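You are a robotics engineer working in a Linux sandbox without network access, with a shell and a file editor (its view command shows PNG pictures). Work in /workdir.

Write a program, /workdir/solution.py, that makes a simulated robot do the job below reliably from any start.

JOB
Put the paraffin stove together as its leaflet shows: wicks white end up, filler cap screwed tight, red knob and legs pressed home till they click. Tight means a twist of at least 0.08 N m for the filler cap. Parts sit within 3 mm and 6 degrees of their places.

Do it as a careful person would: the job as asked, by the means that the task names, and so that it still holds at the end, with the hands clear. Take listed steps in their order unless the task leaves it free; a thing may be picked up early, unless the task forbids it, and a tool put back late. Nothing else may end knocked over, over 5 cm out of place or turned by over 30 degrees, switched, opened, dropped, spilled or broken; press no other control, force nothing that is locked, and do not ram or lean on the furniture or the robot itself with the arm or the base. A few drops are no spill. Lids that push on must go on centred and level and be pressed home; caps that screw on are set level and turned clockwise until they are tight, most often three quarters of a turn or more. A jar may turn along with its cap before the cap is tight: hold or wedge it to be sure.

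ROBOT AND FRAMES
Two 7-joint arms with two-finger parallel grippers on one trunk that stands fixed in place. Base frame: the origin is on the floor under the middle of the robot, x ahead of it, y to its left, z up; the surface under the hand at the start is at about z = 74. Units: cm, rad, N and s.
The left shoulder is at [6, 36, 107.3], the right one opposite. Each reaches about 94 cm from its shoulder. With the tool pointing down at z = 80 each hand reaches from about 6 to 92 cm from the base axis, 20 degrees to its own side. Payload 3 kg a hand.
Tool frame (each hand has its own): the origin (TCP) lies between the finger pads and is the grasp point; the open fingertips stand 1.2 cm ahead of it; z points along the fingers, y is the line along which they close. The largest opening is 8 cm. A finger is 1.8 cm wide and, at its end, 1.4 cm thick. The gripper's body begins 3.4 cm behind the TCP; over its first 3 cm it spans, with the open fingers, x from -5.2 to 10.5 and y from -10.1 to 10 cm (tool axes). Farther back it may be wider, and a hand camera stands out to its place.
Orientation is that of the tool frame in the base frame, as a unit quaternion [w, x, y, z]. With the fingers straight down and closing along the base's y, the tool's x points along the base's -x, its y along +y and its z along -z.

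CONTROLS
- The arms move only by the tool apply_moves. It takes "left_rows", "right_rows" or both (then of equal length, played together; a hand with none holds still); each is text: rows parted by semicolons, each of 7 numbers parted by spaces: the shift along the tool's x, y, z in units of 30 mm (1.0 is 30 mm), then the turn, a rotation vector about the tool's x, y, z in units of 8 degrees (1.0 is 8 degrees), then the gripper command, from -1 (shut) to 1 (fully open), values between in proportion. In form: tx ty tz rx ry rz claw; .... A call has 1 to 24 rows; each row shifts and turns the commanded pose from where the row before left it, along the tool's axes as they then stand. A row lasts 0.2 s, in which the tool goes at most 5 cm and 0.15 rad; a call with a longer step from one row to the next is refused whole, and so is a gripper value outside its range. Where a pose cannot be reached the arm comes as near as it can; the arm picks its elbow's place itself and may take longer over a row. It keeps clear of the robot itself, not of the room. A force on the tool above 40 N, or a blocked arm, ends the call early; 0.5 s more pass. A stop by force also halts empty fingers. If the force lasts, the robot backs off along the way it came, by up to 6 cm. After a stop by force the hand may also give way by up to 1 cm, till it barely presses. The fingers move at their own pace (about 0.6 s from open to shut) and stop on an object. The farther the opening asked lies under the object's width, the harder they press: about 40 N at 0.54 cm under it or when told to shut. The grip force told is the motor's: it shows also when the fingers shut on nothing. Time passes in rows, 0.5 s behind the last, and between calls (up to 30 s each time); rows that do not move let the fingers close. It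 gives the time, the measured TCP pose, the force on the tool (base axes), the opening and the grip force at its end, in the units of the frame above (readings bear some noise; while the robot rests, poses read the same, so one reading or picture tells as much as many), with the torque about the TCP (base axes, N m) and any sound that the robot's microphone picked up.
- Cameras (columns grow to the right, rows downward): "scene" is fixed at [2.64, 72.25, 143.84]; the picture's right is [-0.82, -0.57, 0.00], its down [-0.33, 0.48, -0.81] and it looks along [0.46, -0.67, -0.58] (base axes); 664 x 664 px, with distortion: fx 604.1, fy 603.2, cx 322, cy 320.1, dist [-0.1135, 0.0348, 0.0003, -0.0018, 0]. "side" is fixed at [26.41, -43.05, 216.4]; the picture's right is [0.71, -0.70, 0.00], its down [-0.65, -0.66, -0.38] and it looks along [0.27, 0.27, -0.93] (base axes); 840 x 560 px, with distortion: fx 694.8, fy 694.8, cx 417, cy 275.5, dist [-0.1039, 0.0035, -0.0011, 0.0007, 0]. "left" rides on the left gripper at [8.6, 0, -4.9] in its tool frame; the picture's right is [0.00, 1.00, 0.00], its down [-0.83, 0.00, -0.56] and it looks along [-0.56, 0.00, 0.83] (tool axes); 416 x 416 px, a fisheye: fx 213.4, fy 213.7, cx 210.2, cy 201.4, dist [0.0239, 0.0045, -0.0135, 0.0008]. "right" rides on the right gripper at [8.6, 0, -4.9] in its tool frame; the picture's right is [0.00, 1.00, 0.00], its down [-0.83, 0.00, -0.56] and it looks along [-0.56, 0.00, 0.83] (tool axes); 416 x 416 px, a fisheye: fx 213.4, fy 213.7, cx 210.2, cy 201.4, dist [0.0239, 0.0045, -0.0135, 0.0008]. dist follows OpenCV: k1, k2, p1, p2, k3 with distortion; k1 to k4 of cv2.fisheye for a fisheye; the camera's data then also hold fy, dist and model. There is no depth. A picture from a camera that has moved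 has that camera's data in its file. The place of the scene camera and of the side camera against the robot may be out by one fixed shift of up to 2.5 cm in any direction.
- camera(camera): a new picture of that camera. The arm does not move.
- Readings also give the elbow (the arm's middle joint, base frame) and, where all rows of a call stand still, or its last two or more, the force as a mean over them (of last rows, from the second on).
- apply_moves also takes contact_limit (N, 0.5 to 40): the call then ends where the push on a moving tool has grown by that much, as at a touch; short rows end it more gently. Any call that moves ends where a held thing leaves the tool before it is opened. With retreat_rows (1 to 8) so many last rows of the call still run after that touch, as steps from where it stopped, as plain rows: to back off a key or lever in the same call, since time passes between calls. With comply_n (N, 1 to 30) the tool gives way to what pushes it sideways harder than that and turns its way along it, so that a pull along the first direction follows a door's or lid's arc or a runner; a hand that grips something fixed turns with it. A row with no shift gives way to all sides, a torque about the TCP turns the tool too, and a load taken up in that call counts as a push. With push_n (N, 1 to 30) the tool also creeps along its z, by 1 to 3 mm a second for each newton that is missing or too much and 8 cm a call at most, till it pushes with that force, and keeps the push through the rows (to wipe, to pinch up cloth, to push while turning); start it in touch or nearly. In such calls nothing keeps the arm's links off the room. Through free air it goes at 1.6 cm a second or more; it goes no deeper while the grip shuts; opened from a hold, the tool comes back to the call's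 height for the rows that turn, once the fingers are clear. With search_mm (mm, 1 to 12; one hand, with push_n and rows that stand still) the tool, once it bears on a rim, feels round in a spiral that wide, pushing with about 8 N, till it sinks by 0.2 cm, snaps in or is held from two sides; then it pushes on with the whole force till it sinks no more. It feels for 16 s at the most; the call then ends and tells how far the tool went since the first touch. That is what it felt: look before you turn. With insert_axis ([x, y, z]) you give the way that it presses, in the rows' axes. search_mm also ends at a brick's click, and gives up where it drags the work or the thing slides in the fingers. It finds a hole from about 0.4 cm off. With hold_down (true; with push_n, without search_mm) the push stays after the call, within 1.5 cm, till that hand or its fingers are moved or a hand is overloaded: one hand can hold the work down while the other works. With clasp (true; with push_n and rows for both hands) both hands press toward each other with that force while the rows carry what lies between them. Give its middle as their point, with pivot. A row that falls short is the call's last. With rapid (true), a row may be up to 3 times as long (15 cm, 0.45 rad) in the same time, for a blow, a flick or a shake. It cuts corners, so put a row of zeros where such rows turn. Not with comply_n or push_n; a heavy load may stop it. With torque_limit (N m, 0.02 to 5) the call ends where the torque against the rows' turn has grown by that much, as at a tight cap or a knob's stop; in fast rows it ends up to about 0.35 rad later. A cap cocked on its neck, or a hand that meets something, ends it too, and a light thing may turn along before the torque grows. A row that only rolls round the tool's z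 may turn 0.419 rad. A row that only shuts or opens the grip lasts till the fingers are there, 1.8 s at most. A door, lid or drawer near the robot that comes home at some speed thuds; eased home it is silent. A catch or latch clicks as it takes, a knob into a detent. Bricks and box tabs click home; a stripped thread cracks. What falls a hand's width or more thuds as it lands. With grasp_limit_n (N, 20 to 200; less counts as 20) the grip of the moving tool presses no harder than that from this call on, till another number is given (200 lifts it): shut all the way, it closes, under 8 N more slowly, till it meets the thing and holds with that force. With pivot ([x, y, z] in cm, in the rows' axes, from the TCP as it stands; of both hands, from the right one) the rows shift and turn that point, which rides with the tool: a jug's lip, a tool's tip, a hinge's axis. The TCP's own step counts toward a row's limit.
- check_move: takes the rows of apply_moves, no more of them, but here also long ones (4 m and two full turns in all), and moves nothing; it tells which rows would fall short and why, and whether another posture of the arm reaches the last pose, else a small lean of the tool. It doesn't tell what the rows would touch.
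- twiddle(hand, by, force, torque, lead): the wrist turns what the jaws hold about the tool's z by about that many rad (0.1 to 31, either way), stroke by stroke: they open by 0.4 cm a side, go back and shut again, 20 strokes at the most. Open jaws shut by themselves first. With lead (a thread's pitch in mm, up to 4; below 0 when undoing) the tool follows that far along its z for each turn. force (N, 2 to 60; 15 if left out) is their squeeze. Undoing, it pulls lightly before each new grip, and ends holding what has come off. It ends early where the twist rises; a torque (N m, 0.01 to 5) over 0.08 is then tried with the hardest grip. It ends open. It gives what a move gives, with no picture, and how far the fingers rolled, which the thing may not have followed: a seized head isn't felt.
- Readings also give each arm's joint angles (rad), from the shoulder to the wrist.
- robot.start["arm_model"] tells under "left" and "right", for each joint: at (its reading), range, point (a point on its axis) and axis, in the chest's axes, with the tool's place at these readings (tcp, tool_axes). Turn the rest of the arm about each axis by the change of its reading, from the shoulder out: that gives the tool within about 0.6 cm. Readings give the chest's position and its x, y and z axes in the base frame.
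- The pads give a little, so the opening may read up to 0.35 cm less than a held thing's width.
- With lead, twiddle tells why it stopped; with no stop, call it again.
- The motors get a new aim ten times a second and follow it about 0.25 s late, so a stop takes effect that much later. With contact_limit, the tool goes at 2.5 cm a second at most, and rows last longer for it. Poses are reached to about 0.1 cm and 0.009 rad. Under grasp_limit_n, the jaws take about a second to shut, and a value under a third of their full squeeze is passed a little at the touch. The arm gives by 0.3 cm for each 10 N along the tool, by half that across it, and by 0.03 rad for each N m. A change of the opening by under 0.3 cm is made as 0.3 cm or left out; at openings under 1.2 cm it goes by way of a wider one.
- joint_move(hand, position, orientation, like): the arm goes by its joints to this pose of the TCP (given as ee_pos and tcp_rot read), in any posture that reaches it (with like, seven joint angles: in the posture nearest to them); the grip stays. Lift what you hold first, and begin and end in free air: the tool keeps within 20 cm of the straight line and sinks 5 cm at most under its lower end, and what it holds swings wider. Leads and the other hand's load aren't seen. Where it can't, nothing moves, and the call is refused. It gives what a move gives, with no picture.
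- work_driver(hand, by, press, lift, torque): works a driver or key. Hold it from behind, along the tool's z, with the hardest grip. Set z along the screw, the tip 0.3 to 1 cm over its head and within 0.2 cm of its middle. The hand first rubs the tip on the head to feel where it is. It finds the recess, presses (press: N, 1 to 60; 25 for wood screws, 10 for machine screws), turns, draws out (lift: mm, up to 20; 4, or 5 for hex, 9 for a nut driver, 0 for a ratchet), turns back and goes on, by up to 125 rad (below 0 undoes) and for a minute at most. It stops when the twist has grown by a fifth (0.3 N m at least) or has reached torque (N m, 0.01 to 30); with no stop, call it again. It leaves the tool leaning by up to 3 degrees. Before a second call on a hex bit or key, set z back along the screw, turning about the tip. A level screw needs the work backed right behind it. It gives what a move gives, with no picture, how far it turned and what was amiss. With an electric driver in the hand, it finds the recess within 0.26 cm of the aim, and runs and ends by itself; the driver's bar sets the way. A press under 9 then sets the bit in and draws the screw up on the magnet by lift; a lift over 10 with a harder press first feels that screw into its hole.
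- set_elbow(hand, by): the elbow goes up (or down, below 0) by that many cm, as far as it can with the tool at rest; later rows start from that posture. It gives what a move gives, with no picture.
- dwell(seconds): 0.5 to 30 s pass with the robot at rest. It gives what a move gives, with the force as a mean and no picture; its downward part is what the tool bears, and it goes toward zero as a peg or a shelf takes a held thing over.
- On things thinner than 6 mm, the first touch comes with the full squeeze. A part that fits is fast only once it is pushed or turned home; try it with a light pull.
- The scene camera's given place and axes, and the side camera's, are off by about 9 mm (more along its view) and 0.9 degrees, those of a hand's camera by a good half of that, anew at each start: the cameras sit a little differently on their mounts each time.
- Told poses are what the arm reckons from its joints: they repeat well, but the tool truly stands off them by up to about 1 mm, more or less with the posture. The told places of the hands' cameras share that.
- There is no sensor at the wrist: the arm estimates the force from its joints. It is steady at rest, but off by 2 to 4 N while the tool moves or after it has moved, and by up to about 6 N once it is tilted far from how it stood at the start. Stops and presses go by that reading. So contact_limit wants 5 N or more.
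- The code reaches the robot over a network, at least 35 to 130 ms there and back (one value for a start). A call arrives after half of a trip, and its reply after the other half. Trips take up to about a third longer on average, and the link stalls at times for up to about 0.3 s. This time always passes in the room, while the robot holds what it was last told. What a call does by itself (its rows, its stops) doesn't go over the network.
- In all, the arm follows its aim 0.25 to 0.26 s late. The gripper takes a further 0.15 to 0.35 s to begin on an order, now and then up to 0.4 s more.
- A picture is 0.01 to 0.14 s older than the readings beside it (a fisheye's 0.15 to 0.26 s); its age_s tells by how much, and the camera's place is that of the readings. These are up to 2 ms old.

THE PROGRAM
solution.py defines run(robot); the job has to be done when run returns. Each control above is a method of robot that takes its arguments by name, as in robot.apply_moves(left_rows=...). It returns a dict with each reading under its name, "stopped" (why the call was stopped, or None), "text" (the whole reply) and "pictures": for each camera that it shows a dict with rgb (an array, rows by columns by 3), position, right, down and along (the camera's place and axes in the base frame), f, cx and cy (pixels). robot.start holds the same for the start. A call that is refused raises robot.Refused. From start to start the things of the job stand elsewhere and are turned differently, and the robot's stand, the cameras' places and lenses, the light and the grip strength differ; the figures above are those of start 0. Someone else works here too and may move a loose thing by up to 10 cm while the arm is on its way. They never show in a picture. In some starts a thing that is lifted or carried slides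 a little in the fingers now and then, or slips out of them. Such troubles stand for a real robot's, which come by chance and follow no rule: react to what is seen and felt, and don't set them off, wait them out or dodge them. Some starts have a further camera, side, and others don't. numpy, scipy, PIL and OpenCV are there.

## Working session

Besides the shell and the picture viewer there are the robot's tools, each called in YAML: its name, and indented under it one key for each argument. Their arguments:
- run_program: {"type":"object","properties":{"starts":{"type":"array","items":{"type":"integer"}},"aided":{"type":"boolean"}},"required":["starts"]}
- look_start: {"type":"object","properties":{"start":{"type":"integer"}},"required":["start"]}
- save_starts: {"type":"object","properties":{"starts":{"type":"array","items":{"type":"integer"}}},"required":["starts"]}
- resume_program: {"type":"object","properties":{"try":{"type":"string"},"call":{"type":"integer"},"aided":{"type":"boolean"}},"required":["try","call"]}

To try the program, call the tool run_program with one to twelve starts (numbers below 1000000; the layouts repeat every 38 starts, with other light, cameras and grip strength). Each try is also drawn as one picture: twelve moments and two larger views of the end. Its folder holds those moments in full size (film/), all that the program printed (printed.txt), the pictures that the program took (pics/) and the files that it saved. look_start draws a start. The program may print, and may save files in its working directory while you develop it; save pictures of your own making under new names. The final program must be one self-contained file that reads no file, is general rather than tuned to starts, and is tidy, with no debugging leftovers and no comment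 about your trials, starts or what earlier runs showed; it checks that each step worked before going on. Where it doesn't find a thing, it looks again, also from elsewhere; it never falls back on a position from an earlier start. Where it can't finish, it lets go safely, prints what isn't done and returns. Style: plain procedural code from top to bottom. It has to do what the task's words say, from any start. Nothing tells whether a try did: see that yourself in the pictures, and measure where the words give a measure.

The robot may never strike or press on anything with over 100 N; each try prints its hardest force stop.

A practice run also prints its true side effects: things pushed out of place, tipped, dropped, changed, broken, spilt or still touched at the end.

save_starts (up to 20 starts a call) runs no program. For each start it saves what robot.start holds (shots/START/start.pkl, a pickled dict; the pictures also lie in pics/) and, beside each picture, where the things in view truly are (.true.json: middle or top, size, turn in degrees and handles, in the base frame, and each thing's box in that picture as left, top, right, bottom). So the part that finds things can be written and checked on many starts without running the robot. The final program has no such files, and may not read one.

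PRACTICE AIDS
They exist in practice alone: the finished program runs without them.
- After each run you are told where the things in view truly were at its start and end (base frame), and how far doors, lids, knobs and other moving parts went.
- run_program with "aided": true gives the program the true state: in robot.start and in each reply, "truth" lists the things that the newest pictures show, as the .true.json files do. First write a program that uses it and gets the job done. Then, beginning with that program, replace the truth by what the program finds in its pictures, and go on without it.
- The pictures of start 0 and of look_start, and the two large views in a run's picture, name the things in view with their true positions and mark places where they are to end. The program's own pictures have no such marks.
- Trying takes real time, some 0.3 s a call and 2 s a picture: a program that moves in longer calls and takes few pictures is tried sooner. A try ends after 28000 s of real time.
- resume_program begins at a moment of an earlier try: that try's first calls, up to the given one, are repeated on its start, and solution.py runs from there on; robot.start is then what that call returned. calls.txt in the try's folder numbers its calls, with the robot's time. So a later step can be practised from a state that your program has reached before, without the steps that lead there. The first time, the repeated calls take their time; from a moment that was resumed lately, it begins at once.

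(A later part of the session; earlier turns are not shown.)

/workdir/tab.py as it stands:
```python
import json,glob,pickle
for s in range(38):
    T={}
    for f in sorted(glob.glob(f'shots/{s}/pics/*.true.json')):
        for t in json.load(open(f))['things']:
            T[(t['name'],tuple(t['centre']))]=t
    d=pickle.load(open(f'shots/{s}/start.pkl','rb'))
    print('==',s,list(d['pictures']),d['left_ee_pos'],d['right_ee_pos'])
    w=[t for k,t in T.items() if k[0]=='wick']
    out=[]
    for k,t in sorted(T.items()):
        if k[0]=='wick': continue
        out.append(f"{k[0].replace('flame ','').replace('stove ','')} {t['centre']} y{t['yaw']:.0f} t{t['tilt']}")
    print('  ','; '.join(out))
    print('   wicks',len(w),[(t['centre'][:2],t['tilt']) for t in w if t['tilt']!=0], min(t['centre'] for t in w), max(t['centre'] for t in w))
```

View /workdir/pics/v.png

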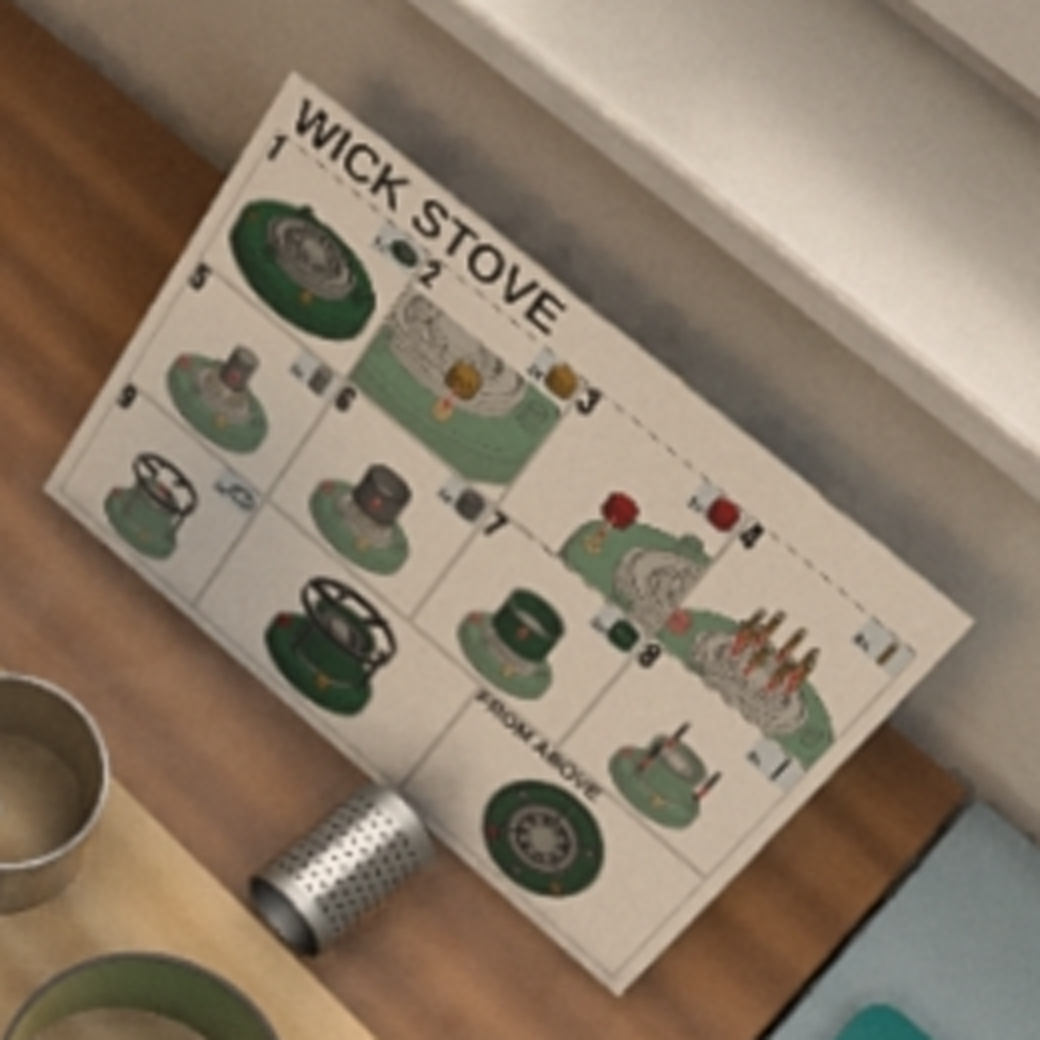

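```bash
cd /workdir; python3 -c "
import cv2, numpy as np
def mont(ss,name):
    ims=[]
    for s in ss:
        im=cv2.imread(f'shots/{s}/pics/000_scene.png'); ims.append(cv2.resize(im,(600,600),interpolation=cv2.INTER_AREA))
    cv2.imwrite(name,np.vstack([np.hstack(ims[i:i+3]) for i in range(0,len(ims),3)]))
mont([1,2,8,13,14,23],'pics/v.png')
ims=[]
for s in [1,2,8,13,14,23]:
    ims.append(np.vstack([cv2.imread(f'shots/{s}/pics/000_{c}.png') for c in ['left','right']]))
cv2.imwrite('pics/v2.png',np.hstack(ims[:4]))
"
```

```text
(no output)
```

View /workdir/pics/v.png

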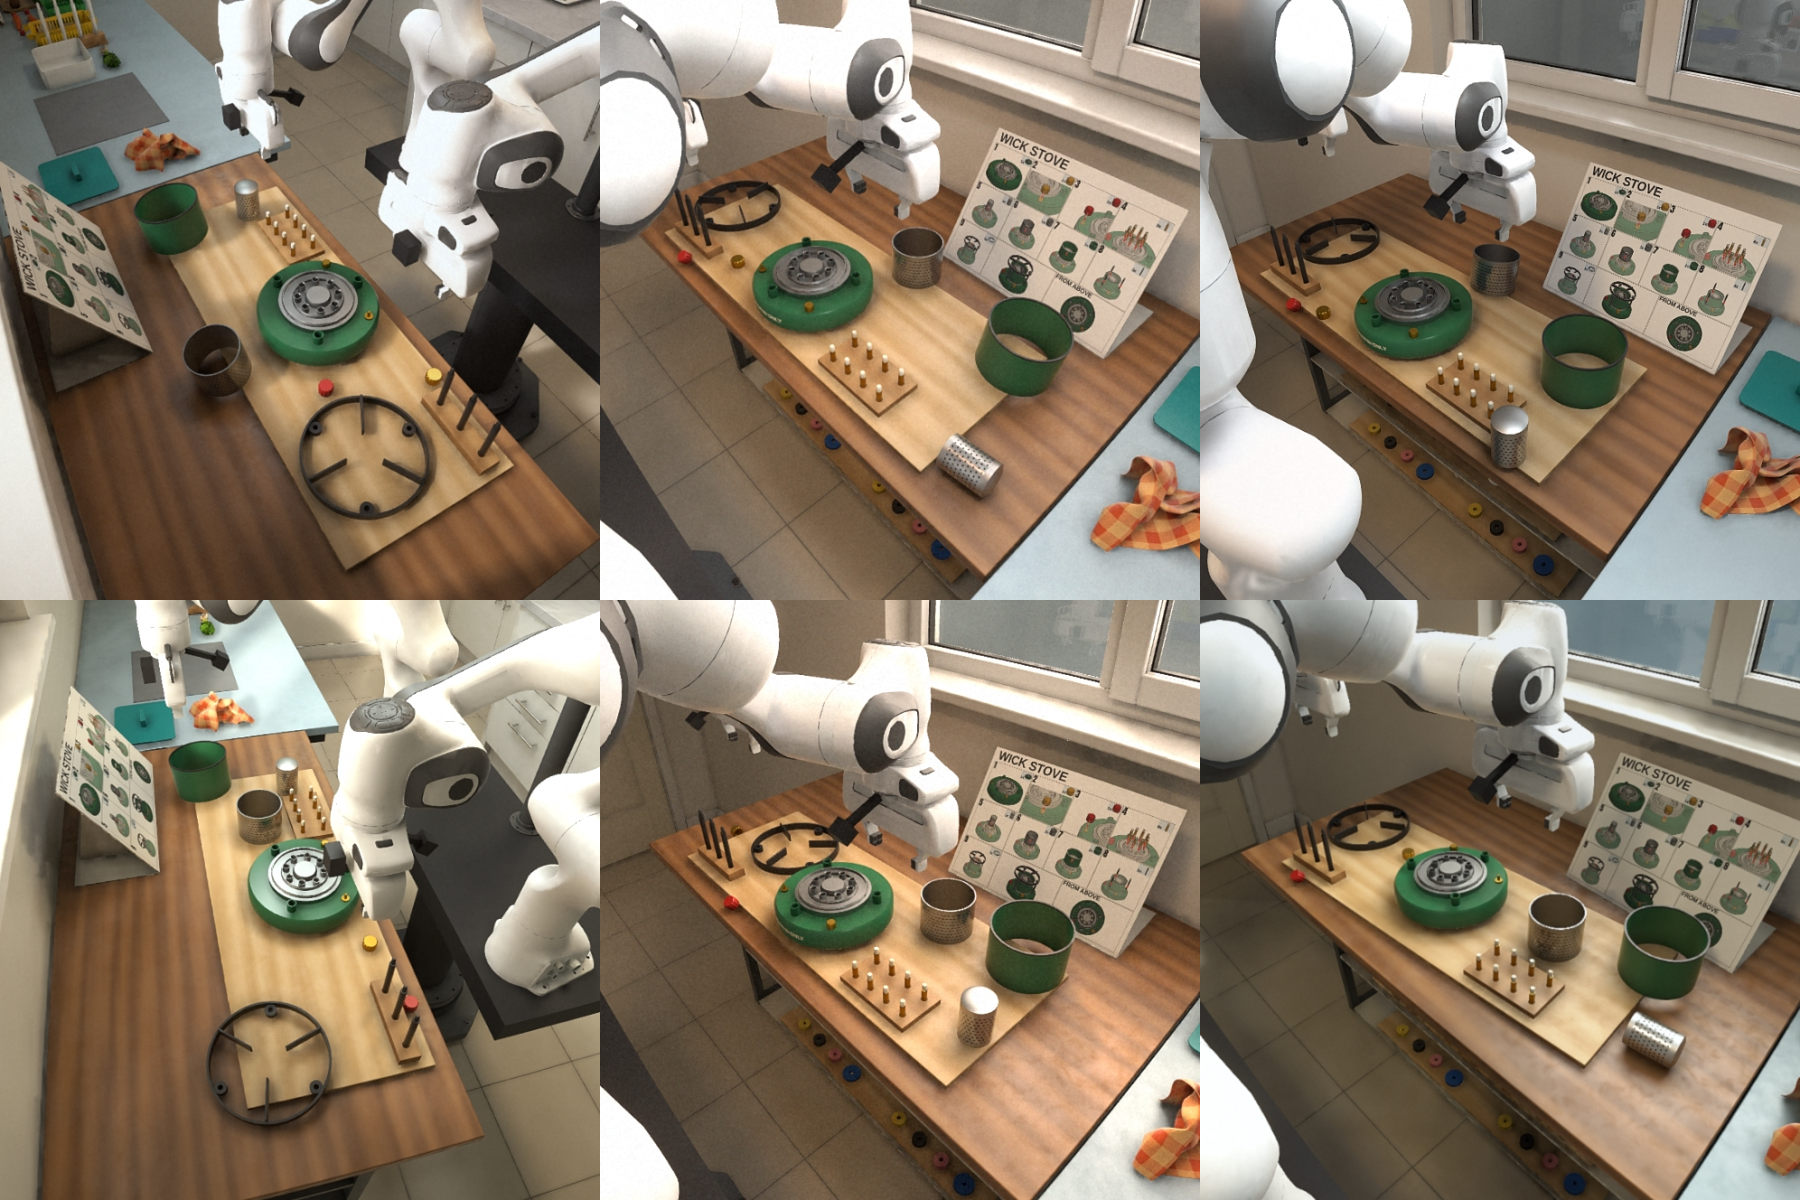

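View /workdir/pics/v2.png

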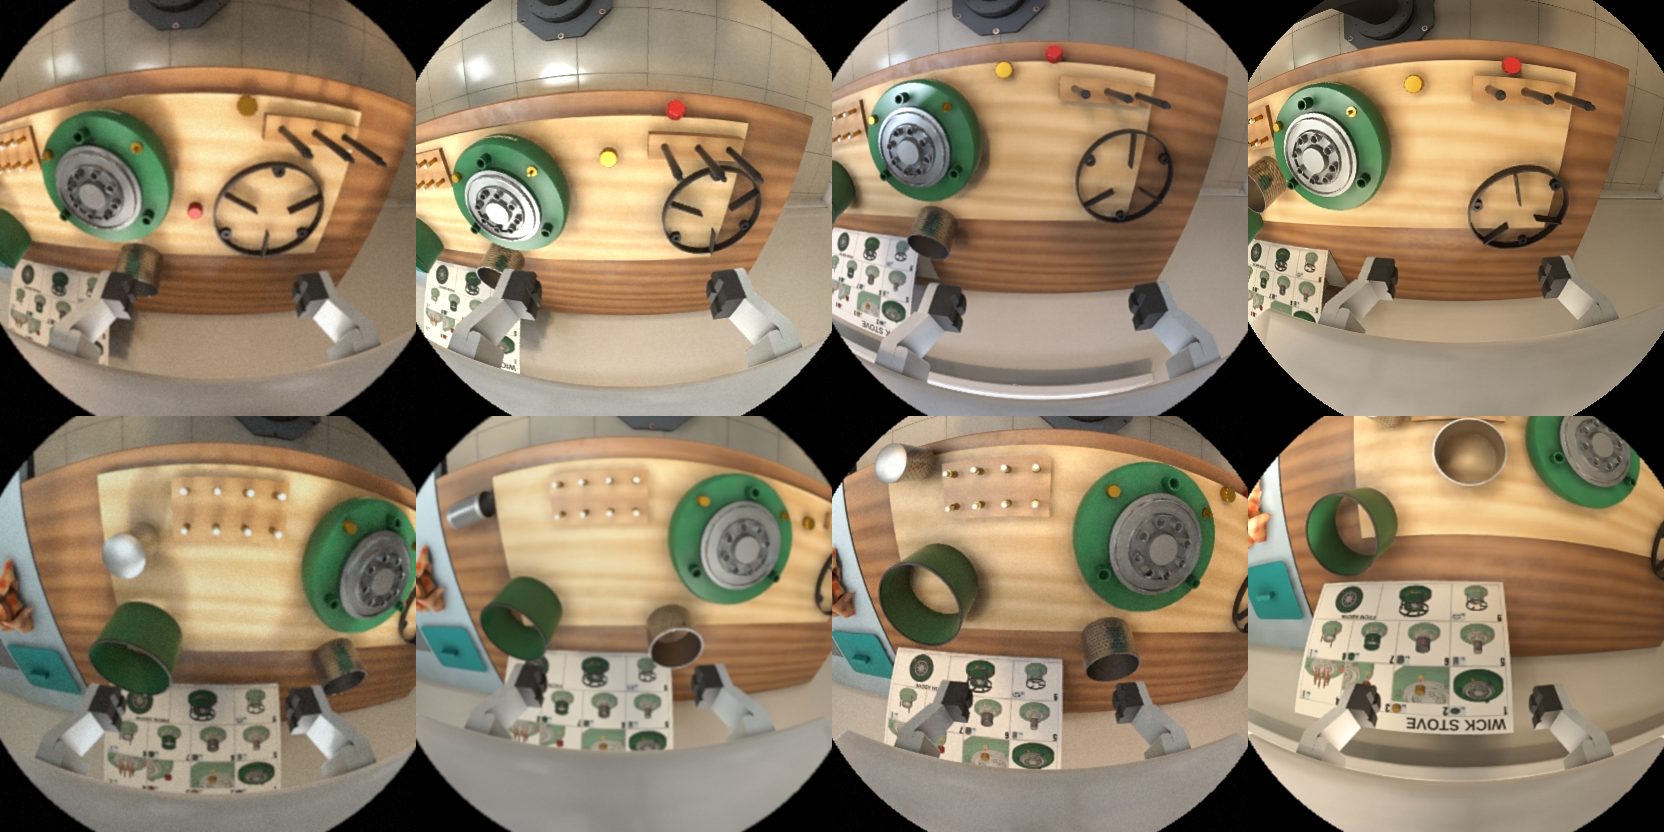

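```bash
cd /workdir; mkdir -p src
cat > src/base0.py <<'E'
import math, pickle, time
import cv2
import numpy as np
from scipy.spatial.transform import Rotation as Rot

DOWN = np.diag([-1.0, 1.0, -1.0])
S = {}

def rz(a): return Rot.from_rotvec([0, 0, a]).as_matrix()
def rv(v): return Rot.from_rotvec(v).as_matrix()
def pose(hand):
    r = S['last']; w, x, y, z = r[hand + '_tcp_rot']
    return np.array(r[hand + '_ee_pos'], float), Rot.from_quat([x, y, z, w]).as_matrix()
def call(name, **kw):
    r = getattr(S['robot'], name)(**kw); S['last'] = r; return r
def rows_to(p0, R0, p1, R1, claw, step=4.0, turn=0.14):
    w = Rot.from_matrix(R0.T @ R1).as_rotvec()
    n = max(1, int(math.ceil(max(np.linalg.norm(p1 - p0) / step, np.linalg.norm(w) / turn))))
    out = []
    for i in range(n):
        R = R0 @ rv(w * i / n)
        out.append(list(R.T @ (p1 - p0) / n / 3.0) + list(w / n / math.radians(8)) + [claw])
    return out
def text(rows): return '; '.join(' '.join('%.5f' % v for v in r) for r in rows)
def move(hand, p, R=None, claw=None, step=4.0, **kw):
    p0, R0 = pose(hand)
    if claw is not None: S[hand + 'claw'] = claw
    rows = rows_to(p0, R0, np.array(p, float), R0 if R is None else R, S.get(hand + 'claw', 1.0), step)
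    for i in range(0, len(rows), 24):
        r = call('apply_moves', **{hand + '_rows': text(rows[i:i + 24])}, **kw)
        if r['stopped']: print('stopped', r['stopped']); break
    return r
def snap(cam, name):
    r = call('camera', camera=cam)
    pic = dict(r['pictures'][cam])
    if cam in ('left', 'right'): pic['tool'] = pose(cam)
    pic['truth'] = r.get('truth'); pic['opening'] = r.get(cam + '_opening')
    pickle.dump(pic, open(name + '.pkl', 'wb'))
    return pic
E
cat > src/e1.py <<'E'
def run(robot):
    S['robot'] = robot; S['last'] = robot.start
    T = {}
    tr = robot.start['truth']
    print(type(tr), str(tr)[:300])
    c = np.array([68.9, 7.3, 83.0])
    t0 = time.time()
    r = move('right', [50, -35, 108], DOWN)
    print(r.keys(), r['pictures'].keys(), r['text'], time.time() - t0)
    k = 0
    for yaw, d, h in [(0, 0, 12), (0, 0, 4), (0, 6, 4), (0.9, 0, 5), (-0.9, 0, 5), (0.9, 6, 4), (-0.9, 6, 4),(1.57, 3, 8)]:
        R = rz(yaw) @ DOWN
        p = c + [0, 0, h] - R[:, 0] * d
        r = move('left', p, R)
        print(np.round(pose('left')[0] - p, 2), r['time_s'], r['left_ft_force'], r['left_joint angles'])
        t0 = time.time()
        snap('left', 'tank%d' % k); k += 1
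    print(S['last']['text'])
    move('left', [55, 33, 98], DOWN); snap('left', 'legs0')
    move('left', [47, 33, 92], DOWN); snap('left', 'legs1')
    move('left', [70, 34, 88], DOWN); snap('left', 'pan0')
    move('left', [76, 34, 82], DOWN); snap('left', 'pan1')
    move('left', [60, 34, 105], DOWN)
    move('right', [50, -20, 86], DOWN); snap('right', 'wick0')
    move('right', [62, -20, 105], DOWN)
    R = rv([0, -0.55, 0]) @ DOWN
    move('right', [80, -18, 96], R); snap('right', 'leaf0')
    move('right', [80, -30, 96], R); snap('right', 'leaf1')
E
cat src/base0.py src/e1.py > solution.py
```

```text
(no output)
```

run_program:
  starts: [0]
  aided: true

```text
start 0: the program crashed; ended at 5 s after 3 calls; force stops 0; side effects: none; picture: runs/003_start0/film.png
truly, at the start (base frame, cm): stove tank middle [68.9, 7.3, 79.1], turned -3.0 degrees; wick middle [46.1, -14.4, 77.5], turned -93.0 degrees; wick middle [45.9, -18.4, 77.5], turned -93.0 degrees; wick middle [45.7, -22.4, 77.5], turned -93.0 degrees; wick middle [45.5, -26.4, 77.5], turned -93.0 degrees; wick middle [51.1, -14.6, 77.5], turned -93.0 degrees; wick middle [50.9, -18.6, 77.5], turned -93.0 degrees; wick middle [50.7, -22.6, 77.5], turned -93.0 degrees; heat shield middle [60.5, -33.1, 80.0], turned -178.0 degrees; wick middle [50.5, -26.6, 77.5], turned -93.0 degrees; inner flame sleeve middle [79.2, -31.7, 76.8], turned -96.0 degrees; outer flame sleeve middle [68.5, -16.5, 79.3], turned -93.0 degrees; pan support middle [69.6, 34.3, 76.6], turned -21.0 degrees; stove leg middle [48.9, 36.5, 81.5], turned -93.0 degrees; stove leg middle [48.7, 31.0, 81.5], turned -93.0 degrees; filler cap middle [43.4, 36.3, 75.6], turned 132.0 degrees
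truly, at the end (base frame, cm): stove tank middle [68.9, 7.3, 79.1], turned -3.0 degrees; wick middle [46.1, -14.4, 77.5], turned -93.0 degrees; wick middle [45.9, -18.4, 77.5], turned -93.0 degrees; wick middle [45.7, -22.4, 77.5], turned -93.0 degrees; wick middle [45.5, -26.4, 77.5], turned -93.0 degrees; wick middle [51.1, -14.6, 77.5], turned -93.0 degrees; wick middle [50.9, -18.6, 77.5], turned -93.0 degrees; wick middle [50.7, -22.6, 77.5], turned -93.0 degrees; heat shield middle [60.5, -33.1, 80.0], turned -178.0 degrees; wick middle [50.5, -26.6, 77.5], turned -93.0 degrees; inner flame sleeve middle [79.2, -31.7, 76.8], turned -96.0 degrees; outer flame sleeve middle [68.5, -16.5, 79.3], turned -93.0 degrees; pan support middle [69.6, 34.3, 76.6], turned -21.0 degrees; stove leg middle [48.9, 36.5, 81.5], turned -93.0 degrees; stove leg middle [48.7, 31.0, 81.5], turned -93.0 degrees; filler cap middle [43.4, 36.3, 75.6], turned 132.0 degrees
<class 'list'> [{'name': 'stove tank', 'centre': [68.9, 7.3, 79.1], 'size': [24.0, 24.0, 7.8], 'yaw': -3.0, 'tilt': 0, 'foot_top_z': [75.2, 83.0]}, {'name': 'wick', 'centre': [46.1, -14.4, 77.5], 'size': [1.0, 1.0, 4.7], 'yaw': -93.0, 'tilt': 0, 'foot_top_z': [75.2, 79.9]}, {'name': 'wick', 'centre': [45.9, -18.4,
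dict_keys(['stopped', 'text', 'time_s', 'left_ee_pos', 'left_tcp_rot', 'left_ft_force', 'left_torque', 'left_opening', 'left_grip_force', 'left_joint angles', 'left_elbow', 'right_ee_pos', 'right_tcp_rot', 'right_ft_force', 'right_torque', 'right_opening', 'right_grip_force', 'right_joint angles', 'right_elbow', "right joints allow a turn about the tool's z of", 'chest position', 'chest axes', 'truth', 'pictures']) dict_keys([]) time_s: 1.8
left_ee_pos: [50.79, 28.76, 110.32]
left_tcp_rot: [0.0, 0.0, 1.0, 0.0]
left_ft_force: [0.2, 0.5, -1.3]
left_torque: [-0.1, -0.06, 0.01]
left_opening: 7.99
left_grip_force: 0.2
left_joint angles: [0.054, -0.309, 0.098, 2.318, 0.033, 1.133, 0.134]
left_elbow: [4.2, 35.31, 139.9]
right_ee_pos: [50.03, -35.04, 108.05]
right_tcp_rot: [-0.001, 0.0, 1.0, 0.003]
right_ft_force: [-0.3, 0.9, -0.4]
right_torque: [-0.15, -0.02, -0.09]
right_opening: 7.99
right_grip_force: 0.0
right_joint angles: [0.159, -0.333, -0.129, 2.4, -0.042, 1.073, 0.056]
right_elbow: [3.59, -37.49, 139.81]
right joints allow a turn about the tool's z of: [2.094, -4.538]
chest position: [0.02, 0.01, 107.31]
chest axes: [[1.0, -0.0001, -0.0001], [0.0001, 1.0, -0.0001], [0.0001, 0.0001, 1.0]] 0.7683587074279785
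[-0.01  0.11  0.18] 4.7 [0.2, 0.0, -0.6] [0.253, 0.562, 0.211, 1.595, -0.133, 1.0, 0.504]
Traceback (most recent call last):
  File "solution.py", line 56, in run
    snap('left', 'tank%d' % k); k += 1
    ~~~~^^^^^^^^^^^^^^^^^^^^^^
  File "solution.py", line 36, in snap
    if cam in ('left', 'right'): pic['tool'] = pose(cam)
                                               ~~~~^^^^^
  File "solution.py", line 12, in pose
    r = S['last']; w, x, y, z = r[hand + '_tcp_rot']
                                ~^^^^^^^^^^^^^^^^^^^
KeyError: 'left_tcp_rot'
```

```bash
cd /workdir; sed -i "s/r = call('camera', camera=cam)/r = S['robot'].camera(camera=cam)/" src/base0.py; sed -i "/print(r.keys()/d; /print(type(tr)/d; /print(S\['last'\]\['text'\])/d" src/e1.py; cat src/base0.py src/e1.py > solution.py
```

```text
(no output)
```

run_program:
  starts: [0]
  aided: true

```text
start 0: the program ran to its end; ended at 41 s after 33 calls; force stops 0; side effects: none; picture: runs/004_start0/film.png
truly, at the start (base frame, cm): stove tank middle [68.9, 7.3, 79.1], turned -3.0 degrees; wick middle [46.1, -14.4, 77.5], turned -93.0 degrees; wick middle [45.9, -18.4, 77.5], turned -93.0 degrees; wick middle [45.7, -22.4, 77.5], turned -93.0 degrees; wick middle [45.5, -26.4, 77.5], turned -93.0 degrees; wick middle [51.1, -14.6, 77.5], turned -93.0 degrees; wick middle [50.9, -18.6, 77.5], turned -93.0 degrees; wick middle [50.7, -22.6, 77.5], turned -93.0 degrees; heat shield middle [60.5, -33.1, 80.0], turned -178.0 degrees; wick middle [50.5, -26.6, 77.5], turned -93.0 degrees; inner flame sleeve middle [79.2, -31.7, 76.8], turned -96.0 degrees; outer flame sleeve middle [68.5, -16.5, 79.3], turned -93.0 degrees; pan support middle [69.6, 34.3, 76.6], turned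 -21.0 degrees; stove leg middle [48.9, 36.5, 81.5], turned -93.0 degrees; stove leg middle [48.7, 31.0, 81.5], turned -93.0 degrees; filler cap middle [43.4, 36.3, 75.6], turned 132.0 degrees
truly, at the end (base frame, cm): stove tank middle [68.9, 7.3, 79.1], turned -3.0 degrees; wick middle [46.1, -14.4, 77.5], turned -93.0 degrees; wick middle [45.9, -18.4, 77.5], turned -93.0 degrees; wick middle [45.7, -22.4, 77.5], turned -93.0 degrees; wick middle [45.5, -26.4, 77.5], turned -93.0 degrees; wick middle [51.1, -14.6, 77.5], turned -93.0 degrees; wick middle [50.9, -18.6, 77.5], turned -93.0 degrees; wick middle [50.7, -22.6, 77.5], turned -93.0 degrees; heat shield middle [60.5, -33.1, 80.0], turned -178.0 degrees; wick middle [50.5, -26.6, 77.5], turned -93.0 degrees; inner flame sleeve middle [79.2, -31.7, 76.8], turned -96.0 degrees; outer flame sleeve middle [68.5, -16.5, 79.3], turned -93.0 degrees; pan support middle [69.6, 34.3, 76.6], turned -21.0 degrees; stove leg middle [48.9, 36.5, 81.5], turned -93.0 degrees; stove leg middle [48.7, 31.0, 81.5], turned -93.0 degrees; filler cap middle [43.4, 36.3, 75.6], turned 132.0 degrees
[-0.01  0.08  0.12] 4.7 [0.0, -0.2, -0.5] [0.253, 0.562, 0.209, 1.593, -0.133, 0.998, 0.504]
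[ 0.02 -0.12 -0.03] 6.7 [0.2, -0.3, -0.5] [0.271, 0.682, 0.188, 1.618, -0.157, 0.857, 0.52]
[-0.06  0.1  -0.05] 7.8 [-0.2, 0.3, -1.0] [0.271, 0.859, 0.173, 1.302, -0.155, 0.997, 0.469]
[-0.03 -0.11  0.01] 9.9 [-0.9, 0.1, -0.2] [0.417, 0.653, 0.014, 1.628, -0.014, 0.855, 1.344]
[ 0.07  0.07 -0.02] 13.1 [-0.8, -0.2, -0.5] [0.147, 0.688, 0.333, 1.611, -0.267, 0.89, -0.325]
[-0.08  0.03  0.05] 16.3 [-0.9, 0.2, -0.5] [0.339, 0.721, 0.009, 1.531, -0.005, 0.897, 1.251]
[ 0.06  0.01 -0.01] 19.5 [-0.3, 0.2, -1.4] [0.237, 0.878, 0.323, 1.3, -0.295, 1.007, -0.291]
[-0.08 -0.03  0.  ] 23.7 [-0.7, 0.6, -0.5] [0.494, 0.578, -0.122, 1.676, 0.087, 0.897, 1.908]
```

```bash
cd /workdir; ls runs/004_start0 runs/004_start0/pics | head -60; head -5 runs/004_start0/calls.txt | cut -c1-200; cat > mont.py <<'E'
import sys,pickle,cv2,numpy as np
# usage: mont.py cols scale [crop=x0,y0,x1,y1] files...
cols=int(sys.argv[1]); sc=float(sys.argv[2]); fs=sys.argv[3:]
crop=None
if fs[0].startswith('crop='): crop=[int(v) for v in fs[0][5:].split(',')]; fs=fs[1:]
ims=[]
for f in fs:
    im=pickle.load(open(f,'rb'))['rgb'][:,:,::-1] if f.endswith('pkl') else cv2.imread(f)
    if crop: im=im[crop[1]:crop[3],crop[0]:crop[2]]
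    im=cv2.resize(np.ascontiguousarray(im),None,fx=sc,fy=sc,interpolation=cv2.INTER_CUBIC if sc>1 else cv2.INTER_AREA)
    cv2.putText(im,f.split('/')[-1][:-4],(4,14),0,0.5,(0,255,255),1)
    ims.append(im)
h=max(i.shape[0] for i in ims); w=max(i.shape[1] for i in ims)
ims=[cv2.copyMakeBorder(i,0,h-i.shape[0],0,w-i.shape[1],0) for i in ims]
while len(ims)%cols: ims.append(np.zeros_like(ims[0]))
cv2.imwrite('/workdir/pics/v.png',np.vstack([np.hstack(ims[i:i+cols]) for i in range(0,len(ims),cols)]))
E
python3 mont.py 2 2 runs/004_start0/tank{0,1,2,5}.pkl
```

```text
runs/004_start0:
calls.txt
film
film.png
leaf0.pkl
leaf1.pkl
legs0.pkl
legs1.pkl
pan0.pkl
pan1.pkl
pics
printed.txt
solution.py
tank0.pkl
tank1.pkl
tank2.pkl
tank3.pkl
tank4.pkl
tank5.pkl
tank6.pkl
tank7.pkl
wick0.pkl

runs/004_start0/pics:
000_left.json
000_left.png
000_right.json
000_right.png
000_scene.json
000_scene.png
000_side.json
000_side.png
003_left.json
003_left.png
006_left.json
006_left.png
008_left.json
008_left.png
010_left.json
010_left.png
013_left.json
013_left.png
015_left.json
015_left.png
018_left.json
018_left.png
020_left.json
020_left.png
023_left.json
023_left.png
025_left.json
025_left.png
027_left.json
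027_left.png
029_left.json
029_left.png
033_right.json
033_right.png
037_right.json
037_right.png
1 1.8 s apply_moves
2 4.7 s apply_moves
3 4.8 s camera
4 6.7 s apply_moves
5 6.7 s camera
```

View /workdir/pics/v.png

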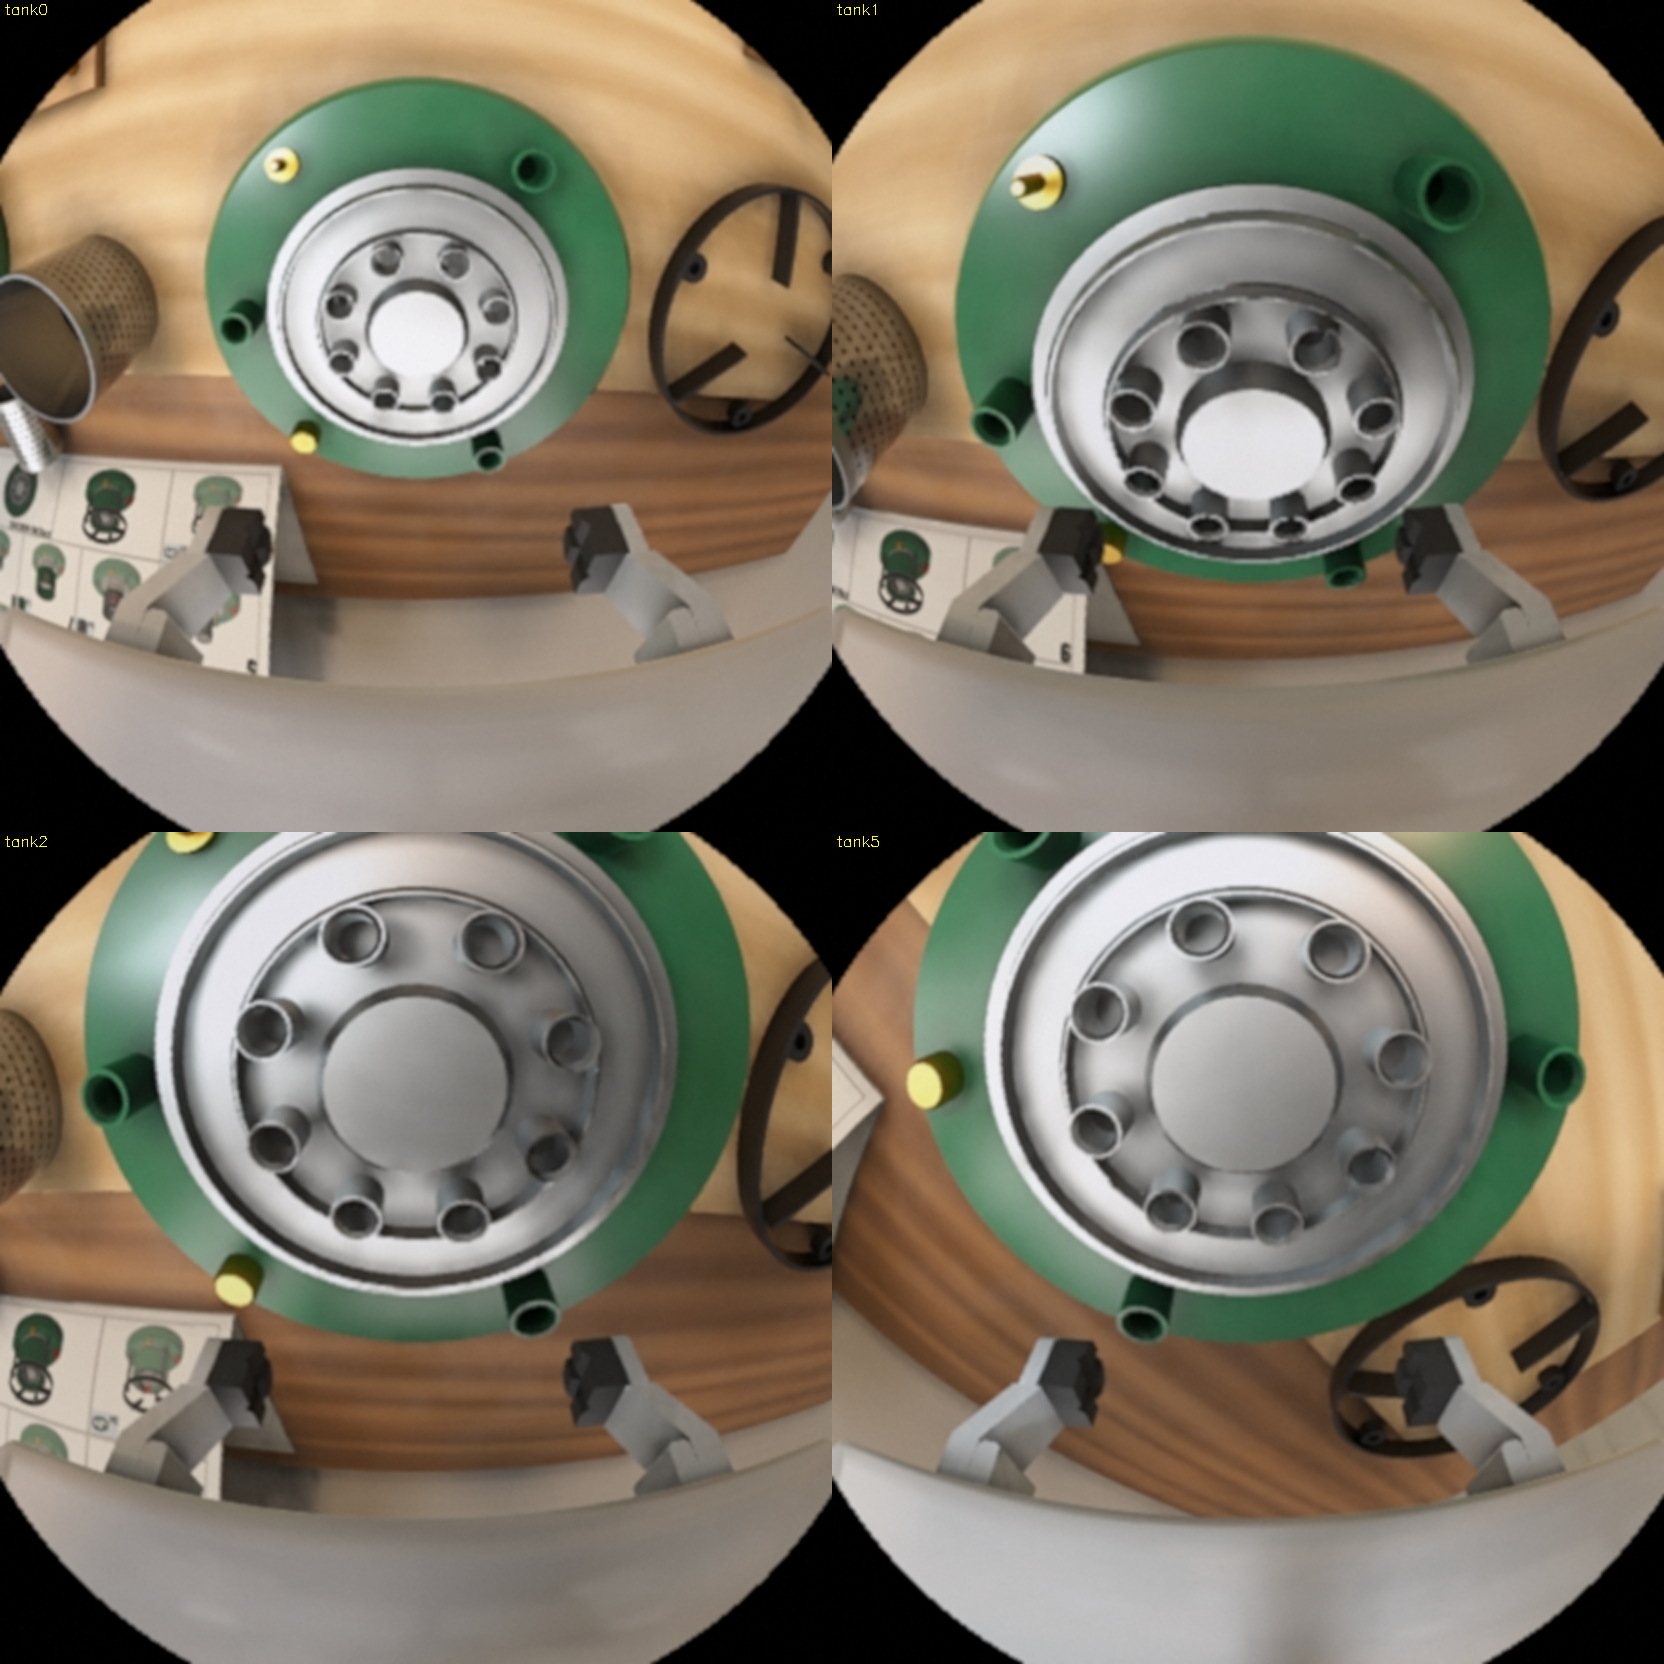

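```bash
cd /workdir; python3 mont.py 2 2 runs/004_start0/{legs1,pan1,wick0,leaf0}.pkl
```

```text
(no output)
```

View /workdir/pics/v.png

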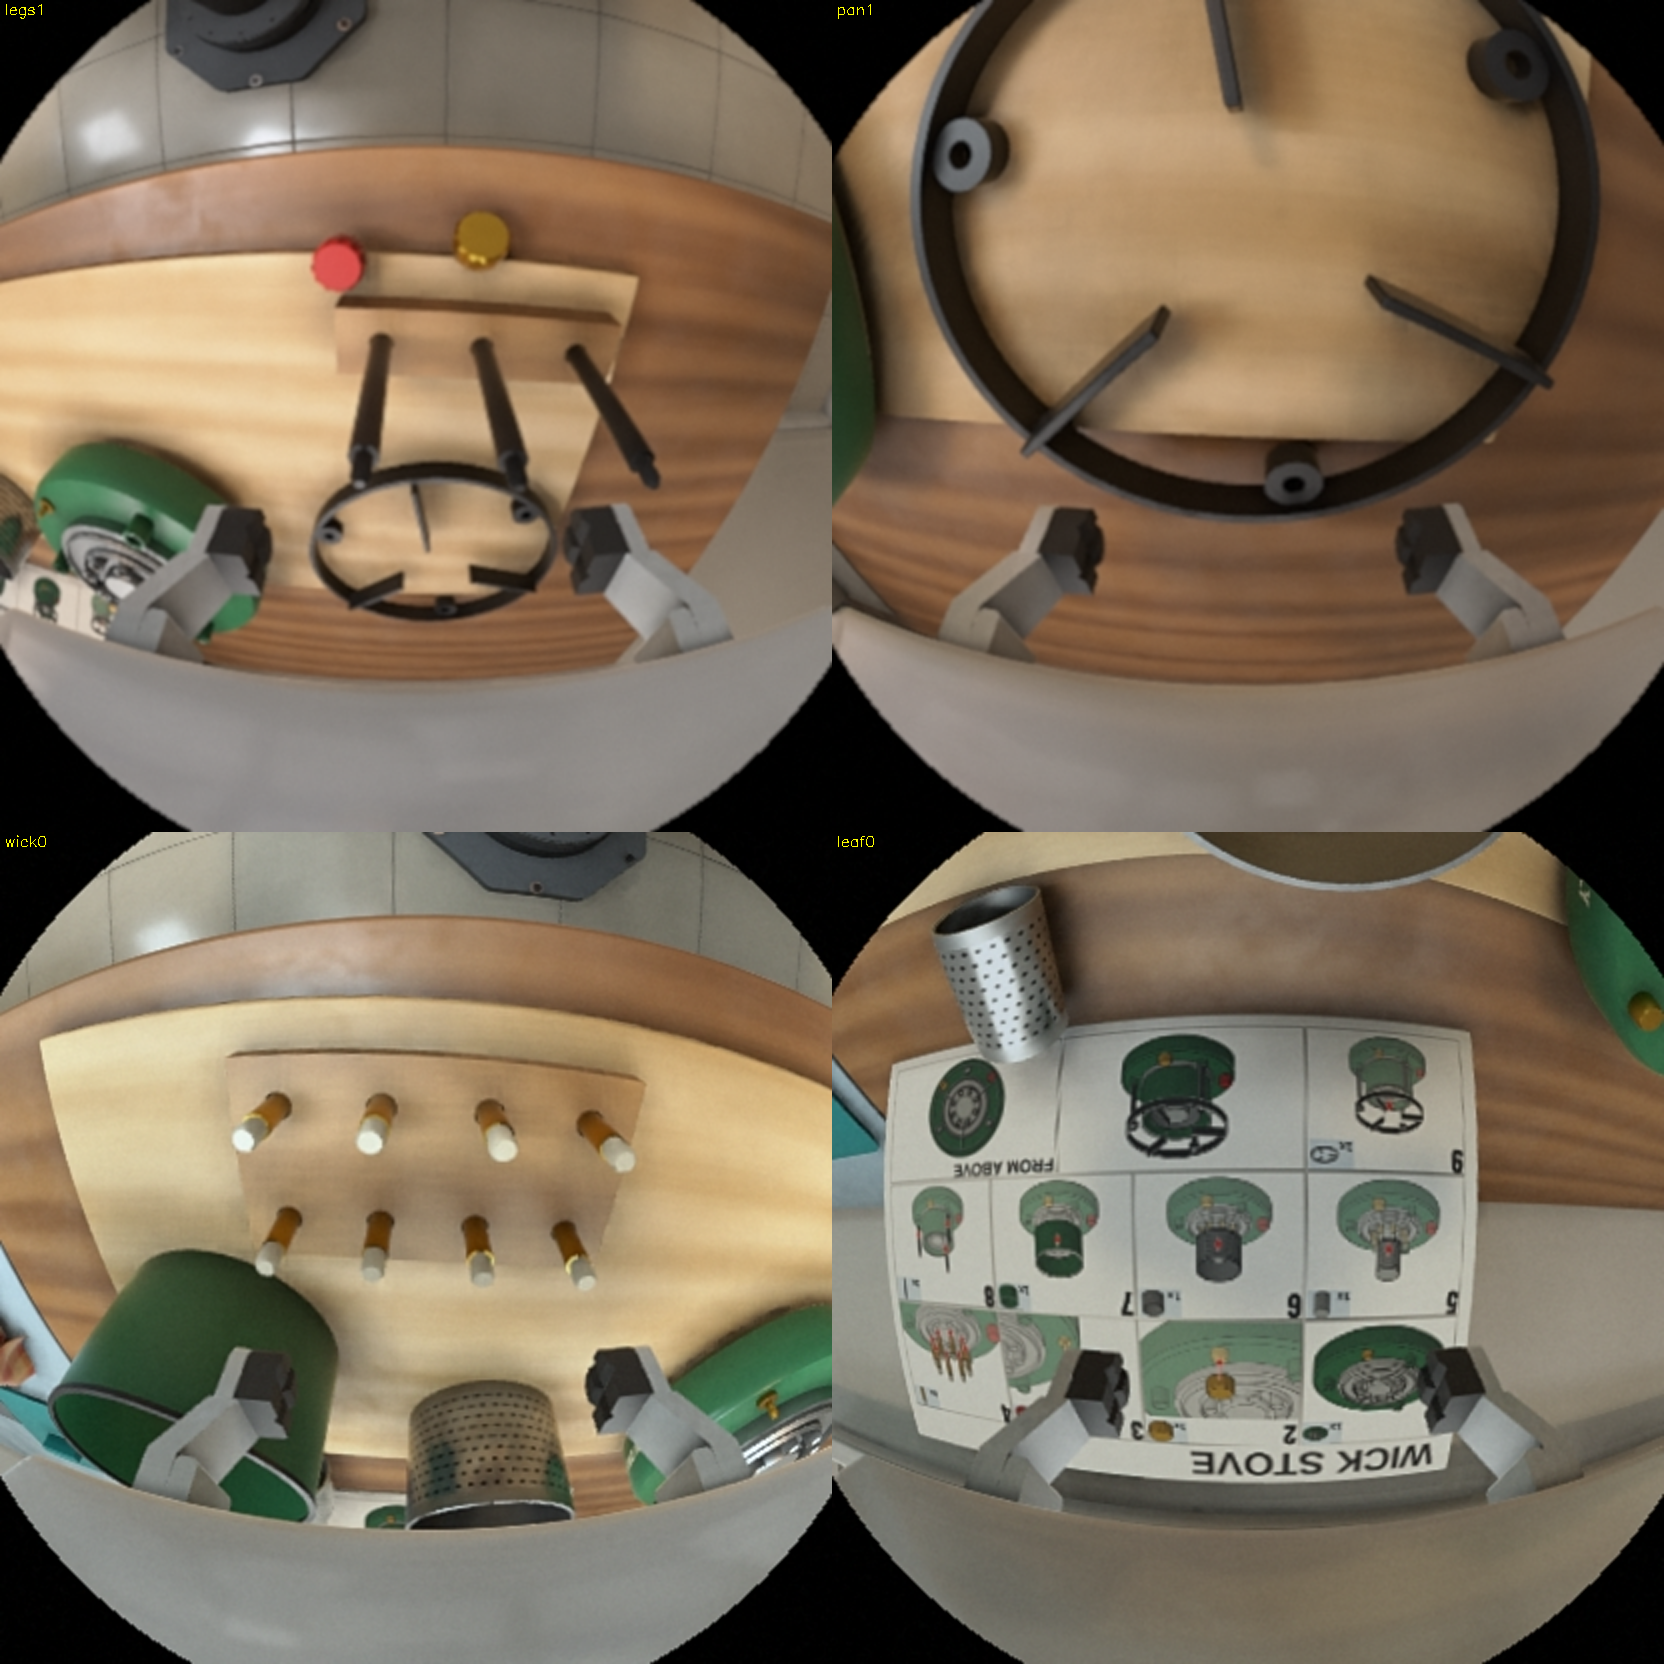

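```bash
cd /workdir; cat > vis0.py <<'E'
import pickle, cv2, numpy as np
from scipy.spatial.transform import Rotation as Rot
from scipy.optimize import least_squares
from scipy.ndimage import map_coordinates
def load(f): return pickle.load(open(f,'rb'))
def cam(pic, d=np.zeros(6)):
    R=np.array([pic['right'],pic['down'],pic['along']]).T
    return np.array(pic['position'])+R@d[:3], R@Rot.from_rotvec(d[3:]).as_matrix()
def proj(pic,P,d=np.zeros(6)):
    C,R=cam(pic,d); q=(np.asarray(P)-C)@R
    r=np.hypot(q[...,0],q[...,1])+1e-9; t=np.arctan2(r,q[...,2]); k=pic['dist']; t2=t*t
    s=t*(1+t2*(k[0]+t2*(k[1]+t2*(k[2]+t2*k[3]))))/r
    return np.stack([pic['f']*s*q[...,0]+pic['cx'],pic['fy']*s*q[...,1]+pic['cy']],-1)
def ray(pic,uv,d=np.zeros(6)):
    C,R=cam(pic,d); uv=np.asarray(uv,float)
    x=(uv[...,0]-pic['cx'])/pic['f']; y=(uv[...,1]-pic['cy'])/pic['fy']; r=np.hypot(x,y)+1e-9; t=r.copy(); k=pic['dist']
    for _ in range(8):
        t2=t*t; t=r/(1+t2*(k[0]+t2*(k[1]+t2*(k[2]+t2*k[3]))))
    return C,np.stack([np.sin(t)*x/r,np.sin(t)*y/r,np.cos(t)],-1)@R.T
def ortho(pic,c,z,half,res,d=np.zeros(6)):
    g=np.arange(-half,half,res); X,Y=np.meshgrid(c[0]+g,c[1]+g,indexing='ij')
    uv=proj(pic,np.stack([X,Y,np.full_like(X,z)],-1),d).astype(np.float32)
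    return cv2.remap(pic['rgb'],uv[...,0],uv[...,1],cv2.INTER_CUBIC)
E
python3 -c "
from vis0 import *
ims=[]
for k in [2,3,4,7]:
    p=load(f'runs/004_start0/tank{k}.pkl'); o=ortho(p,[68.9,7.3],83,13,26/780)
    for i in range(0,780,30):
        o[i,::6]=(255,0,0); o[::6,i]=(255,0,0)
    ims.append(o[:,:,::-1])
cv2.imwrite('pics/v.png',np.vstack([np.hstack(ims[:2]),np.hstack(ims[2:])]))
"
```

```text
(no output)
```

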